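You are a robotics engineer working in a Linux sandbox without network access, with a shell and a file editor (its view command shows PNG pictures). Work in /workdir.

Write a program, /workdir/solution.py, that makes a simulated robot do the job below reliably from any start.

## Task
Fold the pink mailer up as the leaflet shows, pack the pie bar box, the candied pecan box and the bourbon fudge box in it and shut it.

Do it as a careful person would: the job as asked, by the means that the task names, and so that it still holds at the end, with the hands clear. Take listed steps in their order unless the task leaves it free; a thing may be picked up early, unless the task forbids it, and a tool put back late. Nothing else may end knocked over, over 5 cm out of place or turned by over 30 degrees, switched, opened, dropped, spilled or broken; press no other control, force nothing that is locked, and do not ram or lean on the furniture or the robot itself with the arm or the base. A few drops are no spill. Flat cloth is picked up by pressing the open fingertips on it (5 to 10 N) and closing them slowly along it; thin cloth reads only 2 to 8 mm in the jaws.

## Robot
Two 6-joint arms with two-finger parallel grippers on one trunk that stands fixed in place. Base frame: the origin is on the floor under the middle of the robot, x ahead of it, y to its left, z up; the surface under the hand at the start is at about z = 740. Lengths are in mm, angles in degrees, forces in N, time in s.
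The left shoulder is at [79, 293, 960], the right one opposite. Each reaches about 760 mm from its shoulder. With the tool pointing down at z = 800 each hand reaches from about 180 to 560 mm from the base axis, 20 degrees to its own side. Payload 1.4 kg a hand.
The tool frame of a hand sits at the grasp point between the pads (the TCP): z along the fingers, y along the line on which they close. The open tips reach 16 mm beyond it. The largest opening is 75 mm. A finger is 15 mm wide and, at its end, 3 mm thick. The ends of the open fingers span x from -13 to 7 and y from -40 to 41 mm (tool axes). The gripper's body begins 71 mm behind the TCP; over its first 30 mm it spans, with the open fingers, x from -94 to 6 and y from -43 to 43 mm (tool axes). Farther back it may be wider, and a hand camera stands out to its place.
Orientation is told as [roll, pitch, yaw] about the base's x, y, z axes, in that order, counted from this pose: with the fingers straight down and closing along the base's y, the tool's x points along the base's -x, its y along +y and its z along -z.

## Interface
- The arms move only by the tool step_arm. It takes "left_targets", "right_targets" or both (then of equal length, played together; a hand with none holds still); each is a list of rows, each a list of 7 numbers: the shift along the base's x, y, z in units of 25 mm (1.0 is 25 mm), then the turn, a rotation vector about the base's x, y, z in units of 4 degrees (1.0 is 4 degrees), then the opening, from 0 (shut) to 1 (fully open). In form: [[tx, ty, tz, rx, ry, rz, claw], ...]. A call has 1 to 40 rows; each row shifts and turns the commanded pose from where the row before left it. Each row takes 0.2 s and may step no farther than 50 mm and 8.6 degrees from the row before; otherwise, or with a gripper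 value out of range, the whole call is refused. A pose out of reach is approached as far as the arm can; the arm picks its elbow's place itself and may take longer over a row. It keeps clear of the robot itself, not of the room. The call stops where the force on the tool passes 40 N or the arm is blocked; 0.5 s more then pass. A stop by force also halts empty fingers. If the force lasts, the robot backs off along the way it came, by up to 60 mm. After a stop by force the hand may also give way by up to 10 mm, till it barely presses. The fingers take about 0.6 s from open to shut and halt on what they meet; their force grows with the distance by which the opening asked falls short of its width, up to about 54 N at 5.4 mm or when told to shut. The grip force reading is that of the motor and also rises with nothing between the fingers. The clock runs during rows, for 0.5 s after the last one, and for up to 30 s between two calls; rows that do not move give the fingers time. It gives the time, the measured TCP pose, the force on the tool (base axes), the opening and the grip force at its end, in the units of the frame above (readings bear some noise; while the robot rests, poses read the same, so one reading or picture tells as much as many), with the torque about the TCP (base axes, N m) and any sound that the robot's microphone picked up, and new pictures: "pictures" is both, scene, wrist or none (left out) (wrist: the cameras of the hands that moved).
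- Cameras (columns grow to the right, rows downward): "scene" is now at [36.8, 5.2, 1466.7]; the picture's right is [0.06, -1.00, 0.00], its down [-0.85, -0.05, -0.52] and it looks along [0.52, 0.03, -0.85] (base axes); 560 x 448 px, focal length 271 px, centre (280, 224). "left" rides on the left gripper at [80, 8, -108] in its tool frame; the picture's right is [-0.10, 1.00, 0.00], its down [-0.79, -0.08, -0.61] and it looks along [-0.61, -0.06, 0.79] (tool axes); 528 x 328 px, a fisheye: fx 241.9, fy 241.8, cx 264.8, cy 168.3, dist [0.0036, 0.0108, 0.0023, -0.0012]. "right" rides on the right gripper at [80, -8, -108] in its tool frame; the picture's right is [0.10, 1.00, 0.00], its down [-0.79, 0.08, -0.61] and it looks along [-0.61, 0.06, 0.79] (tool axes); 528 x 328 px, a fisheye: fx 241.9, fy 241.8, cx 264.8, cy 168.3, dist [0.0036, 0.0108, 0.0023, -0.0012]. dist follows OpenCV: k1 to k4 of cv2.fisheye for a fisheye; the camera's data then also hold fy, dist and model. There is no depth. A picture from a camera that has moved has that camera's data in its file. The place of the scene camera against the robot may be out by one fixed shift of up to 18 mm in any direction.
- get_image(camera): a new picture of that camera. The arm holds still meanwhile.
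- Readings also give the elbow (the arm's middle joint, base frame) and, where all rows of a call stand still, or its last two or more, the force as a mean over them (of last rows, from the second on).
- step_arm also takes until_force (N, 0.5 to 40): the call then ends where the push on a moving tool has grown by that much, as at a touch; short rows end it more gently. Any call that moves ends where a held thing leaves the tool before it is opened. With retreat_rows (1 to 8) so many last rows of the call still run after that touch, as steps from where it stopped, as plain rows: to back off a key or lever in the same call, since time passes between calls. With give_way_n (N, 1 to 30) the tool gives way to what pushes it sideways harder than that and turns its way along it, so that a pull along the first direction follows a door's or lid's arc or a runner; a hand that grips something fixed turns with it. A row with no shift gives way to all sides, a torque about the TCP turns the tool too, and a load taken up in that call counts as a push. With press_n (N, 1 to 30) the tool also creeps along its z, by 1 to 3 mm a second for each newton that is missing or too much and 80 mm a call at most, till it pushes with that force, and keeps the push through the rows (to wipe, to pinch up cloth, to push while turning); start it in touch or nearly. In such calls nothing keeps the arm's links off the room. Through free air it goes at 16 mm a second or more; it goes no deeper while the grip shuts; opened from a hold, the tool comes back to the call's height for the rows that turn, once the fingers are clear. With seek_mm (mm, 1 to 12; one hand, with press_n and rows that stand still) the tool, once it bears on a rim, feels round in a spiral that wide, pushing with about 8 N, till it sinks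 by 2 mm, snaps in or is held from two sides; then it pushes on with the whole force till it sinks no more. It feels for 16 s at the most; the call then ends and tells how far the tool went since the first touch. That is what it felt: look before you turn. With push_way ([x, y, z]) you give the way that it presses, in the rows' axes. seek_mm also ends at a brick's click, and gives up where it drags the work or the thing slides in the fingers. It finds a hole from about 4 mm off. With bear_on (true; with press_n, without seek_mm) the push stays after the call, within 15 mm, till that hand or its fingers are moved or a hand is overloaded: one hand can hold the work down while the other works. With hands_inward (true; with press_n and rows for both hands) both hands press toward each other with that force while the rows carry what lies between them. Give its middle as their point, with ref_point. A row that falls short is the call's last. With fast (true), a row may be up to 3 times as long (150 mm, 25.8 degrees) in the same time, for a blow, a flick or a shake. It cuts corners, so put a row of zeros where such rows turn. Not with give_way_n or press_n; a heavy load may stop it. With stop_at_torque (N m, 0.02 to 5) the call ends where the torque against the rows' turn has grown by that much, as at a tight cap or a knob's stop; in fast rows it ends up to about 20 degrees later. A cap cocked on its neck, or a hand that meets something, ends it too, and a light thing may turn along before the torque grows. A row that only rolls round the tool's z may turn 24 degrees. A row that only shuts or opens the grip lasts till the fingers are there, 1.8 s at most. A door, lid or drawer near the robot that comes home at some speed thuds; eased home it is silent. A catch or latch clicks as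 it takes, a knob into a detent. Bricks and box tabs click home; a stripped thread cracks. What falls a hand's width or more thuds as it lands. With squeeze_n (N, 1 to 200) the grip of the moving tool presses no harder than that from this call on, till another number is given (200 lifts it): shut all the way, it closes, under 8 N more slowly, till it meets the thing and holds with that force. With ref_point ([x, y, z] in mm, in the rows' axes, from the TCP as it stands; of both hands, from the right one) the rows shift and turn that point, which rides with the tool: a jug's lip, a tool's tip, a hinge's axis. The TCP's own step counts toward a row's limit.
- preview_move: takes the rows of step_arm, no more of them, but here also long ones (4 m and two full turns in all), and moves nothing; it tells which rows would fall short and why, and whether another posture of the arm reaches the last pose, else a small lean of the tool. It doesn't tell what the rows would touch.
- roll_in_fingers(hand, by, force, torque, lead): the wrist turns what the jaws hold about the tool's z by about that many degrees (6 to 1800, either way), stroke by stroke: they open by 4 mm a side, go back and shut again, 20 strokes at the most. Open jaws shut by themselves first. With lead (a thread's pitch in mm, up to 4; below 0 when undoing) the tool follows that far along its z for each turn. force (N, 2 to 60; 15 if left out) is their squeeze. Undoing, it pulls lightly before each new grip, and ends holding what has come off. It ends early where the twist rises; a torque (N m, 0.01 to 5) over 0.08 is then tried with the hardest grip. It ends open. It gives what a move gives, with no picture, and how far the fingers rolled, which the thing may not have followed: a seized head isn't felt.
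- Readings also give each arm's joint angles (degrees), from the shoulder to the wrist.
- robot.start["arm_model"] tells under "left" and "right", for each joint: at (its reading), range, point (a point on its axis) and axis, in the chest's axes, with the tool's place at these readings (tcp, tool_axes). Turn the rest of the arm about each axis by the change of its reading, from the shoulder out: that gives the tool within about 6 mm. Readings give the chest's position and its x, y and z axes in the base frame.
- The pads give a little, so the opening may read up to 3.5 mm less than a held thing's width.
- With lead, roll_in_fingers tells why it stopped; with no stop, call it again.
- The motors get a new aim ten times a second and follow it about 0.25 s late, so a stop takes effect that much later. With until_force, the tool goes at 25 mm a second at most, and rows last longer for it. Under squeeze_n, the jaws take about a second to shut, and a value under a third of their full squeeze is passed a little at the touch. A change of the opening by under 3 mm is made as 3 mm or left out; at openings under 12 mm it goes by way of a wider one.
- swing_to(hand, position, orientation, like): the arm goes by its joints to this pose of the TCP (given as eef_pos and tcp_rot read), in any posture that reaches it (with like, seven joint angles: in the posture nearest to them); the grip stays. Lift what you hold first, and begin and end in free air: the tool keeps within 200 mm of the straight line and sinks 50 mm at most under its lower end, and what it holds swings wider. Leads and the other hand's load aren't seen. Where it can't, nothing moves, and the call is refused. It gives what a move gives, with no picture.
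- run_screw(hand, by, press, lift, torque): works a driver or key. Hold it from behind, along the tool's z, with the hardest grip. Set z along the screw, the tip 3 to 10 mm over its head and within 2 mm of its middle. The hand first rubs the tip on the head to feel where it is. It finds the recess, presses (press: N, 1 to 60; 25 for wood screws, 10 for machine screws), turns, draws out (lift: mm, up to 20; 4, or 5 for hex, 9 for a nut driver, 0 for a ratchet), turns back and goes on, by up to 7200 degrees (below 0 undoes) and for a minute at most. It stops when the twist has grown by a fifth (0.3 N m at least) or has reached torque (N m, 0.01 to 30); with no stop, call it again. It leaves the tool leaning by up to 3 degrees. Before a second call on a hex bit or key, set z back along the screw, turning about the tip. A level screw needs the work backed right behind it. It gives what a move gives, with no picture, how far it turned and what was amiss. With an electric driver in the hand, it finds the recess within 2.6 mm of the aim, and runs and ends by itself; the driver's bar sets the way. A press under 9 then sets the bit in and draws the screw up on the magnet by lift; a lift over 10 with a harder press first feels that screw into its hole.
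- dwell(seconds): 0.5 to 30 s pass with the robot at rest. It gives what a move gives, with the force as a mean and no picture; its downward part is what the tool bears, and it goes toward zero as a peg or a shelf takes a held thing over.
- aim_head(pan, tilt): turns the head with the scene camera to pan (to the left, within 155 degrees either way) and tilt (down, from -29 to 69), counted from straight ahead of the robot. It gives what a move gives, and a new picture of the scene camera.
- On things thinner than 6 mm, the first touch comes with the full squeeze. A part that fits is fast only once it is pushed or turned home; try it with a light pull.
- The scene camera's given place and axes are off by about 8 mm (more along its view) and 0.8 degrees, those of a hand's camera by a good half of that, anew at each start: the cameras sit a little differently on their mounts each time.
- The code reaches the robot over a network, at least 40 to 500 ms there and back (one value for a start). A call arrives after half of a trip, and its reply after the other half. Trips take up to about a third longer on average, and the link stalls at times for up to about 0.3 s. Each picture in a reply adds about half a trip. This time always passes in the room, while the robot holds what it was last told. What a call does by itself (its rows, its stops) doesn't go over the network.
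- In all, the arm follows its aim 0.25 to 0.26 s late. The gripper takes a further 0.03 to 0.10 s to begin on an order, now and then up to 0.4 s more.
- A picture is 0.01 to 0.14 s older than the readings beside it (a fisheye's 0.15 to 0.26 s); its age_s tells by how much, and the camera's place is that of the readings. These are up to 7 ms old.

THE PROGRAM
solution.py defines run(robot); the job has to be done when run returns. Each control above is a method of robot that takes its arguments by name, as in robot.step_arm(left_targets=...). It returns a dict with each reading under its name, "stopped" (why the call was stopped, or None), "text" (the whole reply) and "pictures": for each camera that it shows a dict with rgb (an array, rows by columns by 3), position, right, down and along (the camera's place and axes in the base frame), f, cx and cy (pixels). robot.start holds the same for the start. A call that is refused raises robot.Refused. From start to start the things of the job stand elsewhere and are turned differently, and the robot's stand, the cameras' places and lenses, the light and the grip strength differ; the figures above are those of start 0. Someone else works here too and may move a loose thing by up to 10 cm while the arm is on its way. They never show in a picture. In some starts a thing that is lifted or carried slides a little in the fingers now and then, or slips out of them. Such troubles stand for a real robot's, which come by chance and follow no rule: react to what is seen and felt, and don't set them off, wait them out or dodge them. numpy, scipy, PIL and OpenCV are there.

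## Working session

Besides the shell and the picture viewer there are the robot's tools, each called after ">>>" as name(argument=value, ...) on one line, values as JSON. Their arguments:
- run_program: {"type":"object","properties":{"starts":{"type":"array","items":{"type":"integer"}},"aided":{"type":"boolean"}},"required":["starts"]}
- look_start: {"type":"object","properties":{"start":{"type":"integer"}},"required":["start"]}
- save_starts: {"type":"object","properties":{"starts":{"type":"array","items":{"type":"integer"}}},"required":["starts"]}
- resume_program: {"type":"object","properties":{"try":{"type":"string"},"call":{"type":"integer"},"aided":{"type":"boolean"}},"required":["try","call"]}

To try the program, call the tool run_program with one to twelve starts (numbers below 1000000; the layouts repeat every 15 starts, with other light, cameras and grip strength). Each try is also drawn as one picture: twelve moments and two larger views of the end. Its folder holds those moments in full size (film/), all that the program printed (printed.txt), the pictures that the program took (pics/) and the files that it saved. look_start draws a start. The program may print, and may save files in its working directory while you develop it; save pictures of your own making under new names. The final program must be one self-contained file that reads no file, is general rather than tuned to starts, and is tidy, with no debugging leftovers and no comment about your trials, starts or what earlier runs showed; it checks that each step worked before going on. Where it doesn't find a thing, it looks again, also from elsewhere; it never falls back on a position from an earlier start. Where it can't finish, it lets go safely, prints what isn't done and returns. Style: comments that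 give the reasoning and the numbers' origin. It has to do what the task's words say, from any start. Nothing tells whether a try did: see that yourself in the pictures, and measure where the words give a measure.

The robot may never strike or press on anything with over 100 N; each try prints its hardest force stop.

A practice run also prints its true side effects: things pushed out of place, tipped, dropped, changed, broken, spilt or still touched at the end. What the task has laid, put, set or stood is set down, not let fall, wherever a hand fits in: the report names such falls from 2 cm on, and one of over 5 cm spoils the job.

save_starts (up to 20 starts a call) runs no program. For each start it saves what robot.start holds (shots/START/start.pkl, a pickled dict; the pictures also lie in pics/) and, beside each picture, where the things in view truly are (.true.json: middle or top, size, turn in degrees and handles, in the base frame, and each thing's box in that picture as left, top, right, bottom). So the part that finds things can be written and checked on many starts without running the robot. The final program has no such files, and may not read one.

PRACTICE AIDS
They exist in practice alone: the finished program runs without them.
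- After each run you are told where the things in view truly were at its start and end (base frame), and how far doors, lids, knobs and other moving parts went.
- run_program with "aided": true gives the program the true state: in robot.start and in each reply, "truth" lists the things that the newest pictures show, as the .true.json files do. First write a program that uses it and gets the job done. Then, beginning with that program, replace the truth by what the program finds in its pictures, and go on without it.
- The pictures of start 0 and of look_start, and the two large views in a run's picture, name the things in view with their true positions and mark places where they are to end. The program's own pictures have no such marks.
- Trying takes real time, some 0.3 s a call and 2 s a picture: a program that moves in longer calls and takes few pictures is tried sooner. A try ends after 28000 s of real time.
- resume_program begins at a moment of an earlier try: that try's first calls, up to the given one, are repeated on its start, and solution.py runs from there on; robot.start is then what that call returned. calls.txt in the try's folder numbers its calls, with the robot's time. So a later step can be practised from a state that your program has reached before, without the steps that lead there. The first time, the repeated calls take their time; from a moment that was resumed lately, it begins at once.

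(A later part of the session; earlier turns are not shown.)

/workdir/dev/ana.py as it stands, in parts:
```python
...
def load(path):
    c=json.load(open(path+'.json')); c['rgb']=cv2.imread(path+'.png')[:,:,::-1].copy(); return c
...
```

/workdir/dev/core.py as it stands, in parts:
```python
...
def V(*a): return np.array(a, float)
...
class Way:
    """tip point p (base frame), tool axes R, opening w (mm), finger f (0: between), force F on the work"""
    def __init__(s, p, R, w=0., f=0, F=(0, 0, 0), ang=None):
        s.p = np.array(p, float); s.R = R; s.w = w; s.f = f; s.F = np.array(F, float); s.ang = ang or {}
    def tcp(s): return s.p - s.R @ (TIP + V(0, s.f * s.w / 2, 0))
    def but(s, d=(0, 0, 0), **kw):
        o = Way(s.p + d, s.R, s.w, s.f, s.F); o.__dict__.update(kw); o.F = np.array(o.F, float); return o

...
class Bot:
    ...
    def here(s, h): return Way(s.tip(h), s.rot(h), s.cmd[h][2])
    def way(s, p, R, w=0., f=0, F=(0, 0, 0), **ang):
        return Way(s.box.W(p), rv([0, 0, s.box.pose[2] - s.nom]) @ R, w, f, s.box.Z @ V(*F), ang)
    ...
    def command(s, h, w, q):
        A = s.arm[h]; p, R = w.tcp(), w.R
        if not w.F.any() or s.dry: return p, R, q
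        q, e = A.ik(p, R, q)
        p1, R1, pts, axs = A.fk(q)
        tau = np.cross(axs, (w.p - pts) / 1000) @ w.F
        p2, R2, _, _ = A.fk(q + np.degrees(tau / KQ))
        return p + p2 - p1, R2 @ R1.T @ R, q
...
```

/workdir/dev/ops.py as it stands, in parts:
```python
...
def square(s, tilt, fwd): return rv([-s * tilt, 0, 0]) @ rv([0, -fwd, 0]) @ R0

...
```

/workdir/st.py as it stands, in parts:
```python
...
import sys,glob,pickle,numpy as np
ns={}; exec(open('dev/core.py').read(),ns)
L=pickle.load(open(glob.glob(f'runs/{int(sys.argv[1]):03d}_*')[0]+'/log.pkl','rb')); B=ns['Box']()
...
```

```bash
cd /workdir; cat dev/e20.py dev/e22.py; cat m.py; cat runs/045_start10/printed.txt | cut -c1-260; ./m.py 045 118-125r c=4 f=0.75 2>&1 | tail -3
```

```text
def job(b):
    b.nom = -90
    rock(b); fold_back(b, fold_front(b)); turn(b); fold_ears(b, 1)
    via(b, -1, unload(b, -1), b.way((-35, -50, 120), lean(-1, 20, 28))); fold_ears(b, -1, True)
    crease_side(b, -1); b.expect(Rin=87, Rtop=11); lift_side(b, -1); raise_side(b, -1); roll_side(b, -1)
def job(b):
    s = -1; h = 'right'; b.blind = 1
    W = lambda x, z, fwd, w, D=0: b.way((x, s * 99.5, z), square(s, 0, fwd), w, F=(0, -3 * s, -D))
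    def go(tag, *w, **k):
        b.go(tag, step=5, ang=3, hold=2, pictures='both', may_stop=True, right=list(w), **k); print('    w %.1f g %.0f' % (b.r[h + '_width'], b.r[h + '_gripper_force']))
    go('ease', W(0, 36, 36, 13))
    go('down', W(18, 24, 42, 13))
    go('down', W(18, 16, 42, 13))
    go('down', W(18, 12, 42, 13, 10))
    go('down', W(18, 12, 42, 13, 22))
    go('squeeze', W(18, 12, 42, 8, 22))
    b.go('open', pictures='both', **{h: [b.here(h).but(w=24), b.here(h).but(w=24), b.here(h).but(w=24)]})
    b.go('open', pictures='both', **{h: [b.here(h).but(w=40), b.here(h).but(70 * UP, w=40)]})
#!/usr/bin/env python3
# usage: m.py RUN 12r 13l 14-20s ... [c=3] [f=1.0] [crop=x0,y0,x1,y1]   (numbers: calls in log.pkl)
import sys,glob,pickle,cv2,numpy as np
d=glob.glob(f'/workdir/runs/{int(sys.argv[1]):03d}_*')[0]; cols=3; f=1.; crop=None; out='a'; P=[]
L=pickle.load(open(d+'/log.pkl','rb'))
def dec(p):
    im=p['rgb']
    return cv2.imdecode(im,1) if im.ndim==1 else im[:,:,::-1].copy()
for a in sys.argv[2:]:
    if a.startswith('c='): cols=int(a[2:])
    elif a.startswith('f='): f=float(a[2:])
    elif a.startswith('o='): out=a[2:]
    elif a.startswith('crop='): crop=list(map(int,a[5:].split(',')))
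    else:
        num=a.rstrip('rls'); lo,hi=(map(int,num.split('-')) if '-' in num else (int(num),)*2)
        for i,r in enumerate(L):
            n=r.get('n',i+1)
            for ch in a[len(num):]:
                cam={'r':'right','l':'left','s':'scene'}[ch]
                if lo<=n<=hi and cam in (r.get('pictures') or {}): P.append((f"{n}{ch} {r.get('tag','')}",dec(r['pictures'][cam])))
ims=[]
for name,im in P:
    if im.shape[0]==328: im=cv2.rotate(im,cv2.ROTATE_180)
    else:
        c=crop or (140,110,420,330); im=im[c[1]:c[3],c[0]:c[2]]
    s=528*f/im.shape[1]; im=cv2.resize(im,None,fx=s,fy=s,interpolation=cv2.INTER_CUBIC if s>1 else cv2.INTER_AREA)
    cv2.putText(im,name,(4,16),0,.55,(0,255,255),2); ims.append(im)
rows=[]; W=ims[0].shape[1]
for k in range(0,len(ims),cols):
    r=ims[k:k+cols]; H=max(i.shape[0] for i in r); row=np.zeros((H,W*cols,3),np.uint8)
    for j,i in enumerate(r): row[:i.shape[0],j*W:j*W+min(W,i.shape[1])]=i[:,:W]
    rows.append(row)
cv2.imwrite(f'/workdir/tmp/{out}.png',np.vstack(rows))
118 ease r[3,-90,39]F[0,-2,2] M441,8,3 Lbe=79 Lfe=84 Rbe=90 Rfe=90 Rin=123 Rout=90 Rtop=50 bw=82 fw=89
    w 12.2 g 7
119 down r[15,-93,26]F[-4,-2,8] M441,8,3 Lbe=79 Lfe=84 Rbe=90 Rfe=90 Rin=122 Rout=90 Rtop=54 bw=82 fw=89
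    w 11.5 g 4
120 down r[18,-92,20]F[-4,-3,7] M441,8,3 Lbe=79 Lfe=84 Rbe=90 Rfe=90 Rin=122 Rout=90 Rtop=55 bw=82 fw=89
    w 11.5 g 4
121 down r[17,-92,14]F[-2,-2,18] M441,8,3 Lbe=79 Lfe=84 Rbe=90 Rfe=90 Rin=120 Rout=90 Rtop=58 bw=83 fw=89
    w 11.2 g 3
122 down r[11,-94,9]F[4,0,25] M441,8,3 Lbe=79 Lfe=84 Rbe=90 Rfe=90 Rin=112 Rout=90 Rtop=66 bw=83 fw=89
    w 11.2 g 1
123 squeeze r[11,-95,8]F[0,-4,25] M441,8,3 Lbe=79 Lfe=84 Rbe=90 Rfe=90 Rin=112 Rout=90 Rtop=68 bw=83 fw=89
    w 8.8 g 23
124 open r[18,-87,16]F[-3,-2,7] M441,8,3 Lbe=79 Lfe=84 Rbe=90 Rfe=90 Rin=99 Rout=89 Rtop=66 bw=83 fw=89
125 open r[20,-84,85]F[1,1,-2] M441,7,2 Lbe=79 Lfe=84 Rbe=84 Rfe=86 Rin=82 Rout=52 Rtop=33 bw=83 fw=89
```

View /workdir/tmp/a.png

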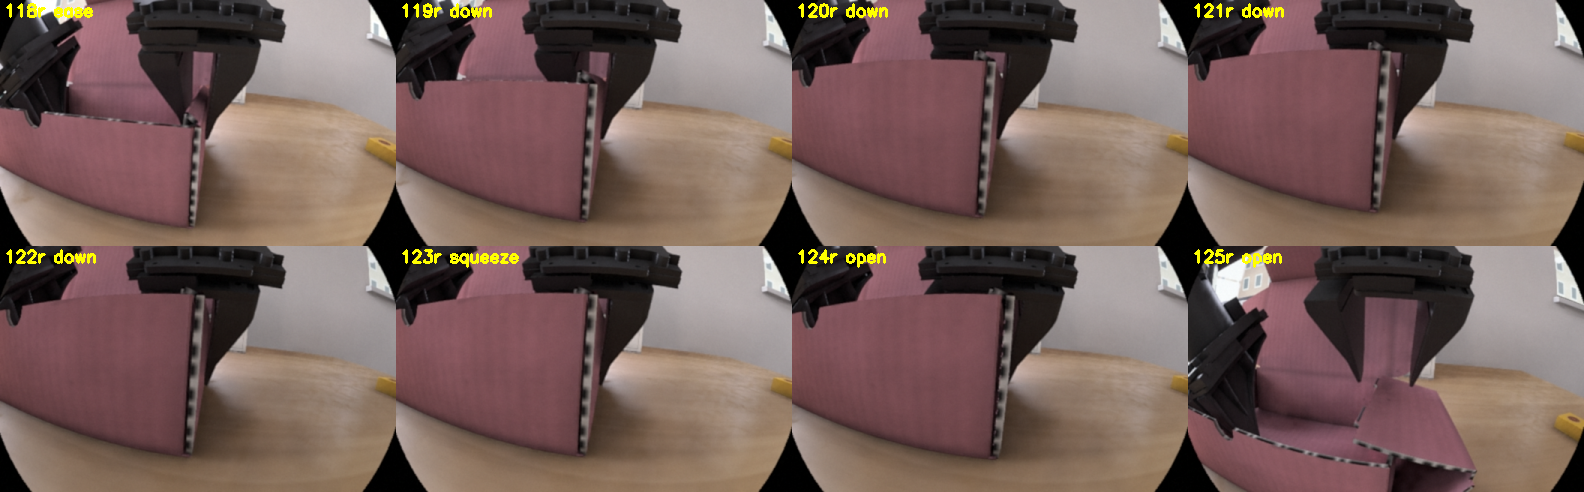

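```bash
cd /workdir; ls; ls shots/10; python3 - <<'E'
import json,glob
f=glob.glob('shots/10/**/*scene*.true.json',recursive=True)[0]
for t in json.load(open(f)): print(t)
E
```

```text
dev
m.py
mk
pics
runs
shots
solution.py
st.py
start0
tmp
pics
start.pkl
time_s
things
```

```bash
cd /workdir; python3 - <<'E'
import pickle
L=pickle.load(open('runs/045_start10/log.pkl','rb'))
r=[x for x in L if x['n']==123][0]
for t in r['truth']: print(t)
print(r['text'])
E
ls runs/045_start10; cat runs/045_start10/*.txt | tail -40 | cut -c1-400
```

```text
{'name': 'pink mailer', 'centre': [441.0, 8.0, 741.0], 'size': [206.0, 128.0, 3.0], 'yaw': -87.0, 'tilt': 0, 'foot_top_z': [740.0, 743.0]}
{'name': 'pink mailer inside', 'top': [445.0, 8.0, 743.0], 'size': [162.0, 101.0], 'yaw': -87.0}
{'name': 'candied pecan box', 'centre': [510.0, 316.0, 750.0], 'size': [46.0, 90.0, 20.0], 'yaw': 177.0, 'tilt': 0, 'foot_top_z': [740.0, 760.0]}
{'name': 'bourbon fudge box', 'centre': [488.0, -385.0, 750.0], 'size': [46.0, 90.0, 20.0], 'yaw': -78.0, 'tilt': 0, 'foot_top_z': [740.0, 760.0]}
{'name': 'pink mailer right outer wall', 'centre': [446.0, -95.0, 773.0], 'moves': 'turns', 'axis': [-1.0, -0.05, 0.0], 'pivot': [446.0, -96.0, 741.0], 'now': 90.4, 'shut_open': [90.0, 0.0]}
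{'name': 'pink mailer right inner wall', 'centre': [446.0, -89.0, 776.0], 'handles': [[446.0, -89.0, 753.0]], 'moves': 'turns', 'axis': [-1.0, -0.05, 0.0], 'pivot': [446.0, -89.0, 807.0], 'now': 112.1, 'shut_open': [90.0, 0.0]}
{'name': 'pink mailer right back ear', 'centre': [485.0, -90.0, 775.0], 'handles': [[462.0, -91.0, 774.0]], 'moves': 'turns', 'axis': [-0.12, -0.01, -0.99], 'pivot': [514.0, -89.0, 774.0], 'now': 90.0, 'shut_open': [90.0, 0.0]}
{'name': 'pink mailer right wall top', 'centre': [446.0, -92.0, 806.0], 'moves': 'turns', 'axis': [-1.0, -0.05, 0.0], 'pivot': [446.0, -95.0, 804.0], 'now': 67.8, 'shut_open': [90.0, 0.0]}
{'name': 'pink mailer right front ear', 'centre': [410.0, -94.0, 772.0], 'handles': [[434.0, -93.0, 769.0]], 'moves': 'turns', 'axis': [-0.02, 0.0, 1.0], 'pivot': [382.0, -95.0, 774.0], 'now': 90.0, 'shut_open': [90.0, 0.0]}
{'name': 'pink mailer front wall', 'centre': [377.0, 4.0, 773.0], 'moves': 'turns', 'axis': [-0.05, 1.0, 0.0], 'pivot': [377.0, 4.0, 741.0], 'now': 89.0, 'shut_open': [90.0, 0.0]}
{'name': 'pink mailer left front ear', 'centre': [400.0, 109.0, 772.0], 'handles': [[423.0, 112.0, 769.0]], 'moves': 'turns', 'axis': [0.02, 0.0, -1.0], 'pivot': [372.0, 104.0, 774.0], 'now': 83.8, 'shut_open': [90.0, 0.0]}
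{'name': 'pink mailer left back ear', 'centre': [475.0, 115.0, 775.0], 'handles': [[452.0, 118.0, 773.0]], 'moves': 'turns', 'axis': [0.12, 0.01, 0.99], 'pivot': [504.0, 111.0, 774.0], 'now': 78.9, 'shut_open': [90.0, 0.0]}
{'name': 'pink mailer back wall', 'centre': [509.0, 11.0, 773.0], 'moves': 'turns', 'axis': [0.05, -1.0, 0.0], 'pivot': [505.0, 11.0, 741.0], 'now': 83.4, 'shut_open': [90.0, 0.0]}
{'name': 'pink mailer left outer wall', 'centre': [434.0, 142.0, 742.0], 'moves': 'turns', 'axis': [1.0, 0.05, 0.0], 'pivot': [436.0, 111.0, 741.0], 'now': 0.2, 'shut_open': [90.0, 0.0]}
{'name': 'pink mailer right lid wing', 'centre': [529.0, -104.0, 867.0], 'handles': [[533.0, -126.0, 880.0]], 'moves': 'turns', 'axis': [-0.16, -0.01, -0.99], 'pivot': [527.0, -80.0, 864.0], 'now': -1.1, 'shut_open': [90.0, 0.0]}
{'name': 'pink mailer left wall top', 'centre': [433.0, 177.0, 742.0], 'moves': 'turns', 'axis': [1.0, 0.05, 0.0], 'pivot': [433.0, 174.0, 742.0], 'now': 0.0, 'shut_open': [90.0, 0.0]}
time_s: 295.1
left_eef_pos: [411.4, 36.6, 757.6]
left_tcp_rot: [-20.7, -28.3, 6.3]
left_ft_force: [-0.8, 3.5, 22.3]
left_mean force: [-1.23, 3.64, 22.54]
left_ft_torque: [-0.04, 0.01, 0.0]
left_width: 0.0
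left_gripper_force: 41.9
left_joint angles: [33.9, 35.9, 0.0, 119.4, -9.8, 91.0, 34.7]
left_elbow: [205.0, 202.0, 1174.0]
right_eef_pos: [447.4, -86.7, 760.9]
right_tcp_rot: [1.2, -40.4, 2.1]
right_ft_force: [0.5, -3.5, 25.1]
right_mean force: [2.03, -2.61, 24.52]
right_ft_torque: [0.23, 0.72, 0.15]
right_width: 8.8
right_gripper_force: 23.4
right_joint angles: [33.5, 36.0, 0.0, 119.4, -12.0, 108.6, 24.8]
right_elbow: [205.9, -203.2, 1173.9]
right joints allow a turn about the tool's z of: [90.0, -150.0]
chest position: [-0.7, 0.0, 959.9]
chest axes: [[1.0, 0.0, 0.0007], [0.0, 1.0, 0.0], [-0.0007, 0.0, 1.0]]
head pan, tilt: [3.6, 60.3]
calls.txt
film
film.png
log.pkl
pics
printed.txt
solution.py
100 242.3 s step_arm
101 244.7 s step_arm
102 246.7 s step_arm
103 248.4 s step_arm
104 249.9 s step_arm
105 253.2 s step_arm
106 255.6 s step_arm
107 259.5 s step_arm
108 262.1 s step_arm
109 264.6 s step_arm
110 268.1 s step_arm
111 271.8 s step_arm
112 273.0 s step_arm
113 275.5 s step_arm
114 277.2 s step_arm
115 279.3 s step_arm
116 280.9 s step_arm
117 282.5 s step_arm
118 284.8 s step_arm
119 286.9 s step_arm
120 288.4 s step_arm
121 291.0 s step_arm
122 293.7 s step_arm
123 295.1 s step_arm
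124 296.8 s step_arm
125 298.8 s step_arm
118 ease r[3,-90,39]F[0,-2,2] M441,8,3 Lbe=79 Lfe=84 Rbe=90 Rfe=90 Rin=123 Rout=90 Rtop=50 bw=82 fw=89
    w 12.2 g 7
119 down r[15,-93,26]F[-4,-2,8] M441,8,3 Lbe=79 Lfe=84 Rbe=90 Rfe=90 Rin=122 Rout=90 Rtop=54 bw=82 fw=89
    w 11.5 g 4
120 down r[18,-92,20]F[-4,-3,7] M441,8,3 Lbe=79 Lfe=84 Rbe=90 Rfe=90 Rin=122 Rout=90 Rtop=55 bw=82 fw=89
    w 11.5 g 4
121 down r[17,-92,14]F[-2,-2,18] M441,8,3 Lbe=79 Lfe=84 Rbe=90 Rfe=90 Rin=120 Rout=90 Rtop=58 bw=83 fw=89
    w 11.2 g 3
122 down r[11,-94,9]F[4,0,25] M441,8,3 Lbe=79 Lfe=84 Rbe=90 Rfe=90 Rin=112 Rout=90 Rtop=66 bw=83 fw=89
    w 11.2 g 1
123 squeeze r[11,-95,8]F[0,-4,25] M441,8,3 Lbe=79 Lfe=84 Rbe=90 Rfe=90 Rin=112 Rout=90 Rtop=68 bw=83 fw=89
    w 8.8 g 23
124 open r[18,-87,16]F[-3,-2,7] M441,8,3 Lbe=79 Lfe=84 Rbe=90 Rfe=90 Rin=99 Rout=89 Rtop=66 bw=83 fw=89
125 open r[20,-84,85]F[1,1,-2] M441,7,2 Lbe=79 Lfe=84 Rbe=84 Rfe=86 Rin=82 Rout=52 Rtop=33 bw=83 fw=89
```

```bash
cd /workdir; ./m.py 041 93r 97r 105r 108r c=2 f=1.5 2>&1 | tail -3; ./m.py 044 110-117r c=4 f=0.75 o=b
```

```text
(no output)
```

View /workdir/tmp/a.png

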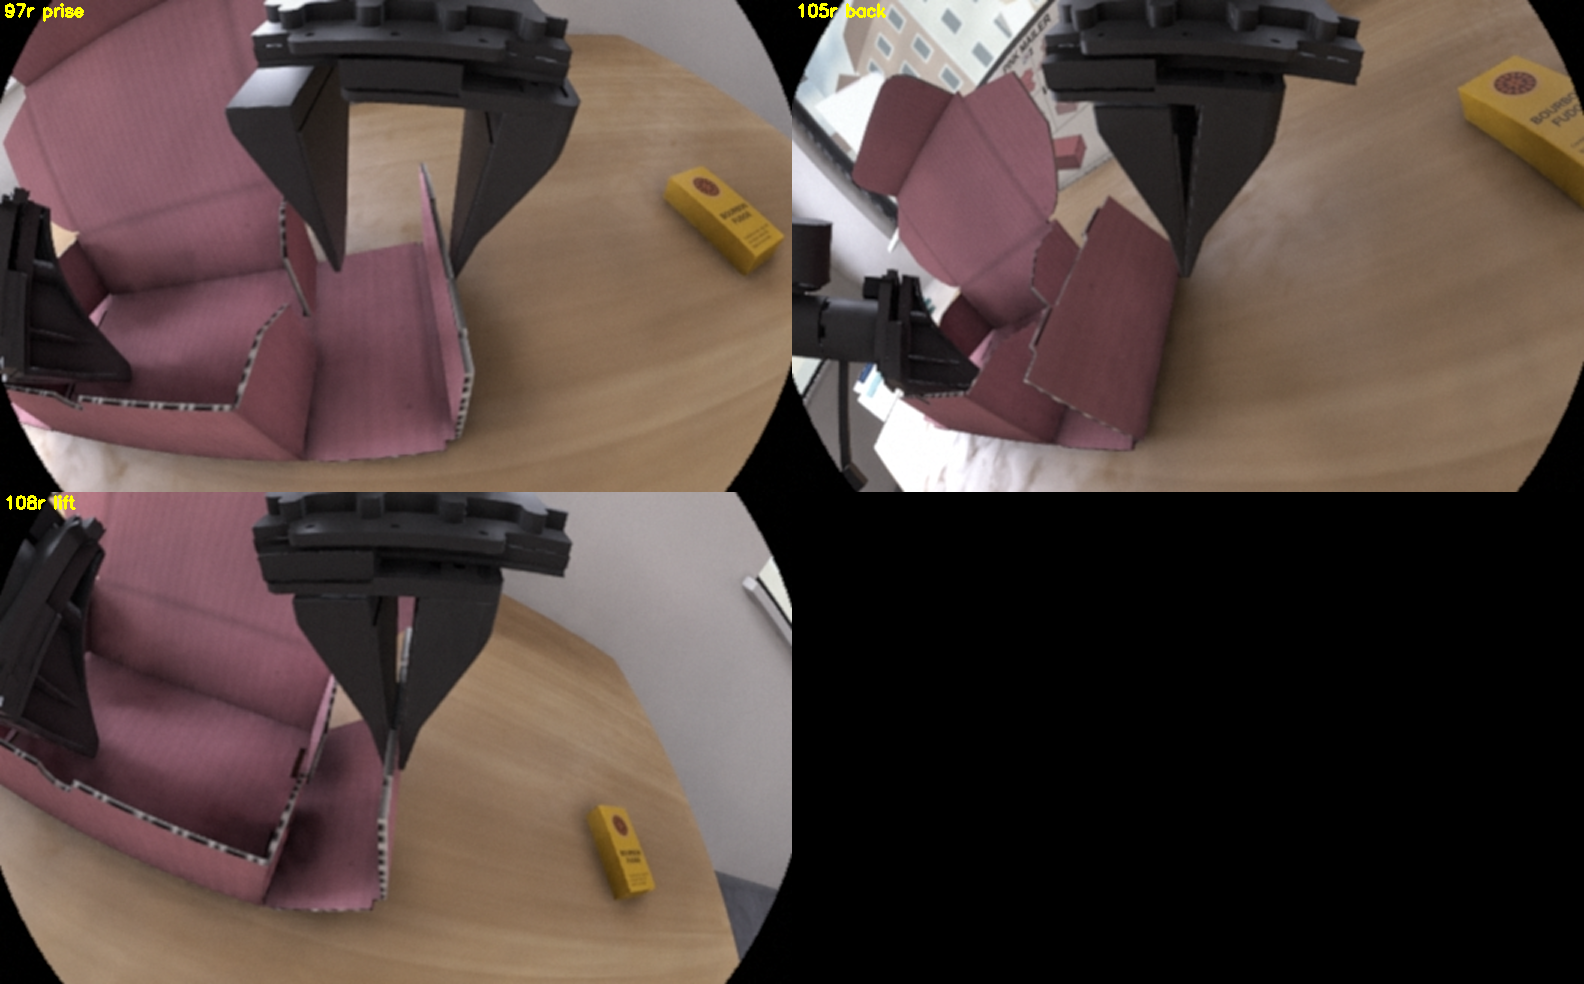

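```bash
cd /workdir
python3 - <<'E'
s=open('dev/core.py').read()
s=s.replace("s.F = np.array(F, float); s.ang = ang or {}\n","s.F = np.array(F, float); s.ang = ang or {}; s.c = np.zeros(3)\n")
s=s.replace("o = Way(s.p + d, s.R, s.w, s.f, s.F); o.__dict__","o = Way(s.p + d, s.R, s.w, s.f, s.F); o.c = s.c; o.__dict__")
s=s.replace("tau = np.cross(axs, (w.p - pts) / 1000) @ w.F","tau = np.cross(axs, (w.p + R @ w.c - pts) / 1000) @ w.F")
open('dev/core.py','w').write(s)
E
cat > dev/e23.py <<'E'
def job(b):
    s = -1; h = 'right'; b.blind = 1
    W = lambda x, z, fwd, w, D=0, S=0: b.way((x, s * 99.5, z), square(s, 0, fwd), w, F=(S * D, -3 * s, -D)).but(c=V(9, 0, -78))
    def go(tag, *w, **k):
        b.go(tag, step=5, ang=3, hold=2, pictures='both', may_stop=True, right=list(w), **k); print('    w %.1f g %.0f' % (b.r[h + '_width'], b.r[h + '_gripper_force']), b.r['right_tcp_rot'])
    go('ease', W(0, 36, 36, 12))
    go('fwd', W(28, 36, 49, 12))
    go('down', W(28, 25, 49, 12, 5))
    go('down', W(28, 24, 49, 12, 14))
    go('slide', W(20, 23, 49, 12, 20, -.4))
    go('slide', W(30, 22, 49, 12, 24, .4))
    go('slide', W(20, 22, 49, 12, 28, -.4))
    go('squeeze', W(20, 22, 49, 7, 28))
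    go('slide', W(30, 22, 49, 7, 28, .4))
    go('up', W(28, 36, 49, 12))
    b.go('open', pictures='both', **{h: [b.here(h).but(w=24), b.here(h).but(w=24), b.here(h).but(w=24)]})
    b.go('open', pictures='both', **{h: [b.here(h).but(w=40), b.here(h).but(70 * UP, w=40)]})
E
./mk e23 10 044 117
```

```text
    w 12.0 g 54 [  0. -36.   3.]
    w 12.0 g 54 [ -0. -49.   3.]
    w 12.0 g 54 [ -0. -49.   3.]
    w 12.0 g 54 [ -0. -49.   3.]
    w 12.0 g 54 [ -0. -49.   3.]
    w 12.0 g 54 [ -0. -49.   3.]
    w 12.0 g 54 [ -0. -49.   3.]
    w 7.0 g 54 [ -0. -49.   3.]
    w 7.0 g 54 [ -0. -49.   3.]
    w 12.0 g 54 [ -0. -49.   3.]
time 20
```

>>> resume_program(try="044_start10", call=117, aided=true)

```text
start 10: the program ran to its end; ended at 311 s after 12 calls; force stops 1, the hardest at 40 N; side effects: pie box is still touched; picture: runs/046_start10/film.png
truly, at the start (base frame, mm): pink mailer middle [403.0, 2.0, 741.0], turned -95.0 degrees; pie bar box middle [452.0, 451.0, 750.0], turned -39.0 degrees; pink mailer inside top [407.0, 2.0, 743.0], turned -95.0 degrees; candied pecan box middle [526.0, 282.0, 750.0], turned -170.0 degrees; bourbon fudge box middle [488.0, -385.0, 750.0], turned -78.0 degrees; pink mailer left front ear middle [320.0, 139.0, 741.0], turned to -0.0 degrees (shut 90.0, open 0.0); pink mailer left inner wall middle [421.0, 206.0, 741.0], turned to 0.0 degrees (shut 90.0, open 0.0); pink mailer left wall top middle [418.0, 171.0, 741.0], turned to 0.0 degrees (shut 90.0, open 0.0); pink mailer left outer wall middle [415.0, 137.0, 741.0], turned to 0.0 degrees (shut 90.0, open 0.0); pink mailer right front ear middle [297.0, -117.0, 741.0], turned to -0.0 degrees (shut 90.0, open 0.0); pink mailer front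 wall middle [308.0, 11.0, 741.0], turned to 0.0 degrees (shut 90.0, open 0.0); pink mailer left back ear middle [508.0, 122.0, 741.0], turned to 0.0 degrees (shut 90.0, open 0.0); pink mailer right outer wall middle [390.0, -132.0, 741.0], turned to 0.0 degrees (shut 90.0, open 0.0); pink mailer right wall top middle [387.0, -167.0, 741.0], turned to 0.0 degrees (shut 90.0, open 0.0); pink mailer right inner wall middle [384.0, -201.0, 741.0], turned to 0.0 degrees (shut 90.0, open 0.0); pink mailer back wall middle [498.0, -7.0, 741.0], turned to -0.0 degrees (shut 90.0, open 0.0)
truly, at the end (base frame, mm): pink mailer middle [456.0, 12.0, 741.0], turned -78.0 degrees; pink mailer inside top [460.0, 13.0, 743.0], turned -78.0 degrees; candied pecan box middle [510.0, 316.0, 750.0], turned 177.0 degrees; bourbon fudge box middle [488.0, -385.0, 750.0], turned -78.0 degrees; pink mailer right wall top middle [478.0, -86.0, 805.0], turned to 89.4 degrees (shut 90.0, open 0.0); pink mailer front wall middle [393.0, -2.0, 773.0], turned to 89.1 degrees (shut 90.0, open 0.0); pink mailer right inner wall middle [477.0, -82.0, 774.0], turned to 89.9 degrees (shut 90.0, open 0.0); pink mailer right outer wall middle [479.0, -89.0, 773.0], turned to 89.6 degrees (shut 90.0, open 0.0); pink mailer left front ear middle [399.0, 105.0, 772.0], turned to 83.7 degrees (shut 90.0, open 0.0); pink mailer right lid wing middle [550.0, -86.0, 868.0], turned to -1.1 degrees (shut 90.0, open 0.0); pink mailer right front ear middle [443.0, -94.0, 772.0], turned to 89.6 degrees (shut 90.0, open 0.0); pink mailer left back ear middle [470.0, 123.0, 773.0], turned to 78.9 degrees (shut 90.0, open 0.0); pink mailer back wall middle [520.0, 26.0, 773.0], turned to 88.0 degrees (shut 90.0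, open 0.0); pink mailer left outer wall middle [427.0, 144.0, 742.0], turned to 0.1 degrees (shut 90.0, open 0.0); pink mailer lid middle [524.0, 27.0, 867.0], turned to -1.0 degrees (shut 90.0, open 0.0); pink mailer left wall top middle [420.0, 178.0, 742.0], turned to 0.0 degrees (shut 90.0, open 0.0)
truly, parts that move: pink mailer left front ear turns from 90 (shut) to 0 (open) degrees: -0 at the start, -0 to 83.8 on the way, 83.7 at the end; pink mailer left inner wall turns from 90 (shut) to 0 (open) degrees: 0 at the start, 0 to 0 on the way, 0 at the end; pink mailer left wall top turns from 90 (shut) to 0 (open) degrees: 0 at the start, 0 to 0 on the way, 0 at the end; pink mailer left outer wall turns from 90 (shut) to 0 (open) degrees: 0 at the start, 0 to 0.2 on the way, 0.1 at the end; pink mailer right front ear turns from 90 (shut) to 0 (open) degrees: -0 at the start, -0 to 90.1 on the way, 89.6 at the end; pink mailer front wall turns from 90 (shut) to 0 (open) degrees: 0 at the start, 0 to 89.1 on the way, 89.1 at the end; pink mailer left back ear turns from 90 (shut) to 0 (open) degrees: 0 at the start, 0 to 78.9 on the way, 78.9 at the end; pink mailer right outer wall turns from 90 (shut) to 0 (open) degrees: 0 at the start, 0 to 90.5 on the way, 89.6 at the end
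118 ease r[3,-91,39]F[-4,-1,1] M441,8,3 Lbe=79 Lfe=84 Rfe=90 Rin=122 Rout=90 Rtop=51 bw=82 fw=89 lid=-3
    w 11.5 g 9 [2.6, -37.0, 0.6]
119 fwd r[4,-91,39]F[-2,-0,2] M441,6,3 Lbe=79 Lfe=84 Rfe=90 Rin=121 Rout=90 Rtop=51 bw=82 fw=89 lid=-3 stopped in row 2 (right hand): the held thing left the tool; the commanded pose is now the measured one
    w 13.3 g 2 [2.0, -38.8, 0.7]
120 down r[15,-95,24]F[-1,-1,4] M448,8,5 Lbe=79 Lfe=84 Rfe=90 Rin=122 Rout=90 Rtop=56 bw=82 fw=89
    w 10.8 g 4 [2.3, -47.9, 1.8]
121 down r[13,-95,20]F[-9,-1,24] M450,8,7 Lbe=79 Lfe=84 Rfe=90 Rin=120 Rout=90 Rtop=59 bw=83 fw=89
    w 10.5 g 2 [1.5, -46.8, 4.2]
122 slide r[8,-97,13]F[0,3,25] M449,9,7 Lbe=79 Lfe=84 Rfe=90 Rin=114 Rout=90 Rtop=65 bw=83 fw=89
    w 10.1 g 0 [1.2, -45.6, 5.2]
123 slide r[15,-97,18]F[-10,-2,25] M452,10,10 Lbe=79 Lfe=84 Rfe=90 Rin=94 Rout=90 Rtop=86 bw=88 fw=89 heard: click, click
    w 10.5 g 0 [1.0, -47.4, 6.6]
124 slide r[6,-95,7]F[6,5,22] M451,10,10 Lbe=79 Lfe=84 Rfe=90 Rin=90 Rout=90 Rtop=91 bw=88 fw=89
    w 12.9 g 0 [1.5, -45.0, 8.3]
125 squeeze r[9,-96,11]F[-2,-1,26] M451,10,10 Lbe=79 Lfe=84 Rfe=90 Rin=90 Rout=90 Rtop=91 bw=88 fw=89
    w 8.8 g 33 [1.1, -45.6, 9.1]
126 slide r[15,-96,19]F[-2,-1,11] M456,12,12 Lbe=79 Lfe=84 Rfe=90 Rin=90 Rout=90 Rtop=91 bw=88 fw=89 stopped in row 12 (right hand): the force on the tool passed its limit at 40 N (the readings are from after the stop); the command
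    w 8.8 g 33 [0.9, -47.2, 9.9]
127 up r[25,-95,32]F[2,1,-2] M456,12,12 Lbe=79 Lfe=84 Rfe=90 Rin=90 Rout=90 Rtop=89 bw=88 fw=89
    w 12.9 g 0 [2.5, -48.4, 9.8]
128 open r[23,-97,29]F[1,0,1] M456,12,12 Lbe=79 Lfe=84 Rfe=90 Rin=90 Rout=90 Rtop=89 bw=88 fw=89
129 open r[20,-98,93]F[-0,-0,-2] M456,12,12 Lbe=79 Lfe=84 Rfe=90 Rin=90 Rout=90 Rtop=89 bw=88 fw=89
```

```bash
cd /workdir; ./m.py 046 120-124r 129r 121s 123s 129s c=3 f=1
```

```text
(no output)
```

View /workdir/tmp/a.png

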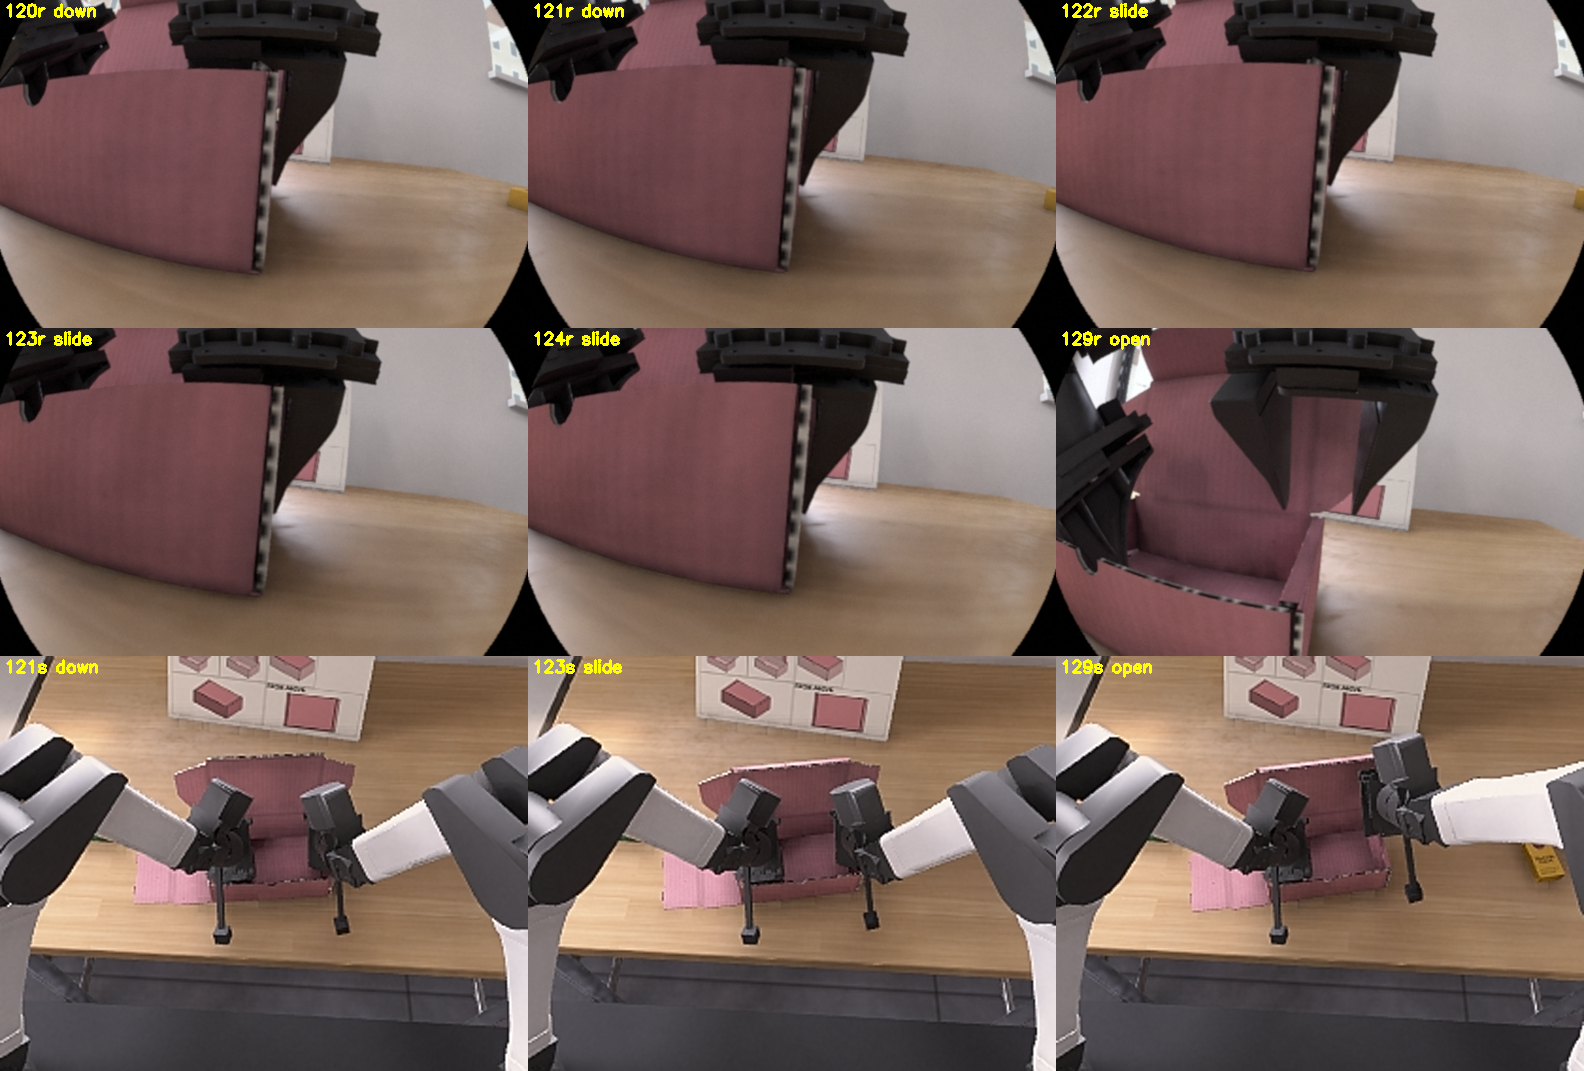

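```bash
cd /workdir; python3 - <<'E'
import pickle
L=pickle.load(open('runs/046_start10/log.pkl','rb'))
for r in L: print(r['n'],r['tag'],r['left_eef_pos'],r['left_ft_force'],r['right_eef_pos'],r['right_ft_torque'],r['stopped'])
print([l for l in L[5]['text'].split('\n') if 'click' in l], [k for k in L[5] if 'left' not in k and 'right' not in k])
E
cat dev/dry.py; cat dev/res.py
```

```text
118 ease [411.0, 36.7, 757.7] [-0.9, 2.9, 23.2] [440.4, -84.0, 792.8] [-0.17, 0.02, -0.09] None
119 fwd [417.3, 33.3, 762.5] [-0.3, 1.7, 2.6] [440.9, -85.8, 792.5] [0.0, -0.01, -0.04] stopped in row 2 (right hand): the held thing left the tool; the commanded pose is now the measured one
120 down [417.6, 33.4, 762.6] [-0.2, 1.7, 2.6] [460.0, -86.0, 775.8] [0.02, 0.07, 0.05] None
121 down [417.5, 33.6, 762.4] [0.3, 0.3, 2.0] [463.5, -86.4, 771.2] [-0.27, 0.78, -0.23] None
122 slide [416.5, 33.5, 762.0] [-2.0, 1.6, 5.8] [457.9, -87.9, 764.7] [-0.59, 1.32, -0.63] None
123 slide [417.0, 33.3, 762.3] [-0.7, -0.3, 1.9] [473.1, -84.4, 769.1] [-0.28, 0.84, -0.02] None
124 slide [416.4, 33.0, 762.2] [-1.8, 0.6, 4.5] [463.1, -84.6, 759.3] [-0.46, 1.06, -0.46] None
125 squeeze [416.3, 33.0, 762.1] [-0.2, 1.3, 4.1] [465.5, -84.7, 763.1] [-0.07, 0.99, -0.01] None
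126 slide [418.2, 33.5, 763.0] [-0.9, 1.5, 2.3] [479.9, -80.9, 770.6] [-0.19, 1.05, 0.02] stopped in row 12 (right hand): the force on the tool passed its limit at 40 N (the readings are from after the stop); the commanded pose is now the measured one
127 up [418.4, 33.2, 763.2] [0.4, 0.6, 0.7] [489.0, -78.3, 782.9] [0.01, 0.0, -0.03] None
128 open [418.4, 33.2, 763.2] [1.1, 0.9, 0.5] [487.9, -80.3, 780.5] [-0.05, 0.0, -0.01] None
129 open [418.4, 33.2, 763.2] [0.2, 1.2, 0.4] [484.8, -82.7, 845.0] [0.01, -0.06, -0.02] None
['heard: click, click'] ['stopped', 'text', 'time_s', 'chest position', 'chest axes', 'head pan, tilt', 'heard', 'truth', 'pictures', 'n', 'tag', 'cmd']
# dry run: python3 dev/dry.py START [log.pkl call]  -- ideal arms, reports reach, arm-arm, plate and card clearance
import sys, pickle, numpy as np, cv2
from scipy.spatial import cKDTree
ns = {}; exec(open('solution.py').read(), ns)
V, rv, rpy, torpy, Arm, PANELS = (ns[k] for k in 'V rv rpy torpy Arm PANELS'.split())
def boxpts(lo, hi, st=8):
    g = np.stack(np.meshgrid(*[np.linspace(a, b, max(2, int((b - a) / st) + 1)) for a, b in zip(lo, hi)], indexing='ij'), -1).reshape(-1, 3)
    return g[((g == lo) | (g == hi)).any(1)]
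def cyl(a, b, r, st=9):
    a, b = V(*a), V(*b); d = (b - a) / np.linalg.norm(b - a); e = np.cross(d, [.3, .5, .8]); e /= np.linalg.norm(e); f = np.cross(d, e)
    t = np.linspace(0, 2 * np.pi, int(2 * np.pi * r / st), endpoint=False)
    ring = r * (np.cos(t)[:, None] * e + np.sin(t)[:, None] * f)
    return np.vstack([p + ring for p in np.linspace(a, b, max(2, int(np.linalg.norm(b - a) / st)))])
def finger(d0, d1):
    o = []
    for d in np.arange(d0, d1, 3.5):
        th = np.interp(d, [0, 25, 50, 70], [2, 12, 25, 27]); x0 = np.interp(d, [0, 50, 68], [-5, -55, -94])
        o += [(x, y, 16 - d) for x in np.linspace(x0, 8, int((8 - x0) / 4) + 2) for y in (0, th)] + [(x, y, 16 - d) for x in (x0, 8) for y in np.linspace(0, th, int(th / 4) + 2)]
    return np.array(o)
FT, FM = finger(0, 18), finger(18, 70); CAR = boxpts((-94, 0, -66), (10, 27, -54), 5)
BODY = np.vstack([boxpts((-94, -43, -86), (10, 43, -56), 5), cyl((-44, 0, -86), (-44, 0, -190), 30, 5)])
def parts(h, A, q, w):
    p, R, pts, axs = A.fk(q); cy = 8 if h == 'left' else -8
    two = lambda P: np.vstack([P + (0, w / 2, 0), P * (1, -1, 1) - (0, w / 2, 0)])
    o = {'tip': two(FT), 'finger': two(FM), 'body': np.vstack([two(CAR), BODY]), 'cam': np.vstack([boxpts((70, cy - 14, -136), (102, cy + 14, -106), 5), cyl((-14, 0, -124), (75, cy, -122), 5, 5)])}
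    o = {k: v @ R.T + p for k, v in o.items()}
    a = axs[4] * np.sign(axs[4] @ (pts[4] - pts[3])); c = pts[4] - a * ((pts[4] - pts[3]) @ a)
    o['wrist'] = np.vstack([cyl(c + 35 * a, c + 100 * a, 32), cyl(pts[3] - 40 * axs[3], pts[3] + 40 * axs[3], 36), cyl(pts[3], c + 50 * a, 25)])
    o['arm'] = cyl(pts[2], pts[3], 38, 14)
    return o
def panel_dist(box, P):
    out = {}; L = (P - box.W(0, 0, 0)) @ box.Z
    for k, (R, t) in box.frames().items():
        Q = (L - t) @ R; near = abs(Q[:, 2]) < 12
        if not near.any(): continue
        Q = Q[near]; poly = np.array(PANELS[k][3], float); a = poly; b = np.roll(poly, -1, 0); e = b - a
        u = np.clip(((Q[:, None, :2] - a) * e).sum(-1) / (e * e).sum(-1), 0, 1); d = np.linalg.norm(Q[:, None, :2] - a - u[..., None] * e, axis=-1).min(1)
        y = Q[:, None, 1]; cr = ((a[:, 1] > y) != (b[:, 1] > y)) & (Q[:, None, 0] < a[:, 0] + (y - a[:, 1]) / (e[:, 1] + 1e-9) * e[:, 0])
        d[cr.sum(1) % 2 == 1] = 0; out[k] = np.hypot(d, Q[:, 2]).min()
    return out
class Fake:
    dry = True
    class Refused(Exception): pass
    def __init__(s, st):
        s.start = st; s.r = dict(st); s.A = {h: Arm(st, h) for h in ('left', 'right')}; s.t = 0; s.last = {}
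        s.c = {h: [V(*st[h + '_eef_pos']), rpy(*st[h + '_tcp_rot']), np.array(st[h + '_joint angles'])[s.A[h].use], st[h + '_width']] for h in s.A}
    def step_arm(s, **kw):
        rows = {h: kw[h + '_targets'] for h in s.A if h + '_targets' in kw}; msg = {}
        def rep(k, v, i):
            if k not in msg or v < msg[k][0]: msg[k] = (v, i)
        n = len(next(iter(rows.values()))); s.t += .2 * n + .8
        for i in range(n):
            if i < len(kw.get('angs', [])): s.bot.box.ang.update(kw['angs'][i])
            for h, r in rows.items():
                c = s.c[h]; r = np.array(r[i]); assert np.linalg.norm(r[:3]) <= 2 and np.linalg.norm(r[3:6]) <= 2.15
                c[0] = c[0] + 25 * r[:3]; c[1] = rv(4 * r[3:6]) @ c[1]; c[3] = 75 * r[6]; c[2], e = s.A[h].ik(c[0], c[1], c[2])
                if e > 1: rep(h[0] + ' REACH', -e, f'{i} q={c[2].round()}')
                m = np.minimum(c[2] - s.A[h].lim[:, 0], s.A[h].lim[:, 1] - c[2]) - V(0, 0, 15, 0, 0, 0)
                if m.min() < 5: rep(f'{h[0]} lim{m.argmin()}={s.c[h][2][m.argmin()] // 20 * 20:.0f}', m.min(), i)
            P = {h: parts(h, s.A[h], s.c[h][2], s.c[h][3]) for h in s.A}
            al = {h: np.vstack(list(P[h].values()))[::3] for h in P}
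            d = cKDTree(al['left']).query(al['right'], distance_upper_bound=40)[0].min()
            if d < 30: rep('ARMS', d, i)
            for h in s.A:
                Q = al[h]; d = np.linalg.norm(np.maximum(0, np.c_[Q[:, 0] - 160, abs(Q[:, 1]) - 400, abs(Q[:, 2] - 870) - 25]), axis=1).min()
                if d < 20: rep(h[0] + ' PLATE', d, i)
                for k, Q in P[h].items():
                    if k != 'tip':
                        if k != 'finger' and Q[:, 2].min() < 750: rep(f'{h[0]} {k}-table', Q[:, 2].min() - 740, i)
                    if hasattr(s.bot, 'box') and not getattr(s.bot, 'blind', 0):
                        for pn, d in panel_dist(s.bot.box, Q).items():
                            if d < (3 if k in ('tip', 'finger') else 8) and not (k == 'tip' and Q[:, 2].min() < 747 or k in ('tip', 'finger') and pn in getattr(s.bot, 'touching', ())): rep(f'{h[0]} {k}-{pn}', d, i)
        new = {k: v for k, v in msg.items() if s.last.get(k, (99,))[0] > v[0] + .5}; s.last = msg
        if new: print('  !', s.bot.n + 1, s.bot.tag, '; '.join(f'{k} {v:.0f}@{i}' for k, (v, i) in new.items()), f'/{n}')
        if any('REACH' in k and v < -8 for k, (v, i) in msg.items()): sys.exit()
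        r = dict(s.r); r['text'] = ''; r['stopped'] = None
        for h in s.A:
            p, R, q, w = s.c[h]; r[h + '_eef_pos'] = p; r[h + '_tcp_rot'] = torpy(R); r[h + '_width'] = w; r[h + '_joint angles'] = np.insert(q, 2, 0); r[h + '_ft_force'] = V(0, 0, 0)
        s.r = r; return r
    def get_image(s, camera): return {'pictures': {}}
    def dwell(s, seconds): return s.r
    def aim_head(s, **k): return s.r
if __name__ == '__main__':
    import json
    st = pickle.load(open(f'shots/{sys.argv[1]}/start.pkl', 'rb'))
    st['truth'] = json.load(open(f'shots/{sys.argv[1]}/pics/000_scene.true.json'))['things']
    if len(sys.argv) > 2:
        import glob
        for r in pickle.load(open(glob.glob(f'runs/{int(sys.argv[2]):03d}_*')[0] + '/log.pkl', 'rb')):
            if r['n'] <= int(sys.argv[3]) and 'left_eef_pos' in r:
                tr = {t['name']: t for t in st['truth'] + r.get('truth', [])}; st.update(r); st['truth'] = list(tr.values())
    f = Fake(st); ns['run'](f); print('time', round(f.t))
# prints the RESUME literal for RUN CALL
import sys, glob, pickle, numpy as np
ns = {}; exec(open('dev/core.py').read(), ns)
L = pickle.load(open(glob.glob(f'runs/{int(sys.argv[1]):03d}_*')[0] + '/log.pkl', 'rb'))
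T = {}; R = {'ang': {}}
for l in open(glob.glob(f'runs/{int(sys.argv[1]):03d}_*')[0] + '/solution.py'):
    if l.startswith('RESUME = {'): R = eval(l[9:]); T = R['T']
for r in L:
    if r['n'] > int(sys.argv[2]): break
    for t in r.get('truth', []):
        if t['name'] == 'pink mailer': R['pose'] = [*t['centre'][:2], (t['yaw'] + 270) % 360 - 180]
        elif 'now' in t: R['ang'][ns['SHORT'][t['name'][12:]]] = t['now']
        elif not t['name'].startswith('pink'): T[t['name']] = t
    if 'cmd' in r: R['cmd'] = {h: [np.array(c[0]).tolist(), np.array(c[1]).tolist(), float(c[2])] for h, c in r['cmd'].items()}
R['n'] = int(sys.argv[2]); R['T'] = T
print('RESUME =', R)
```

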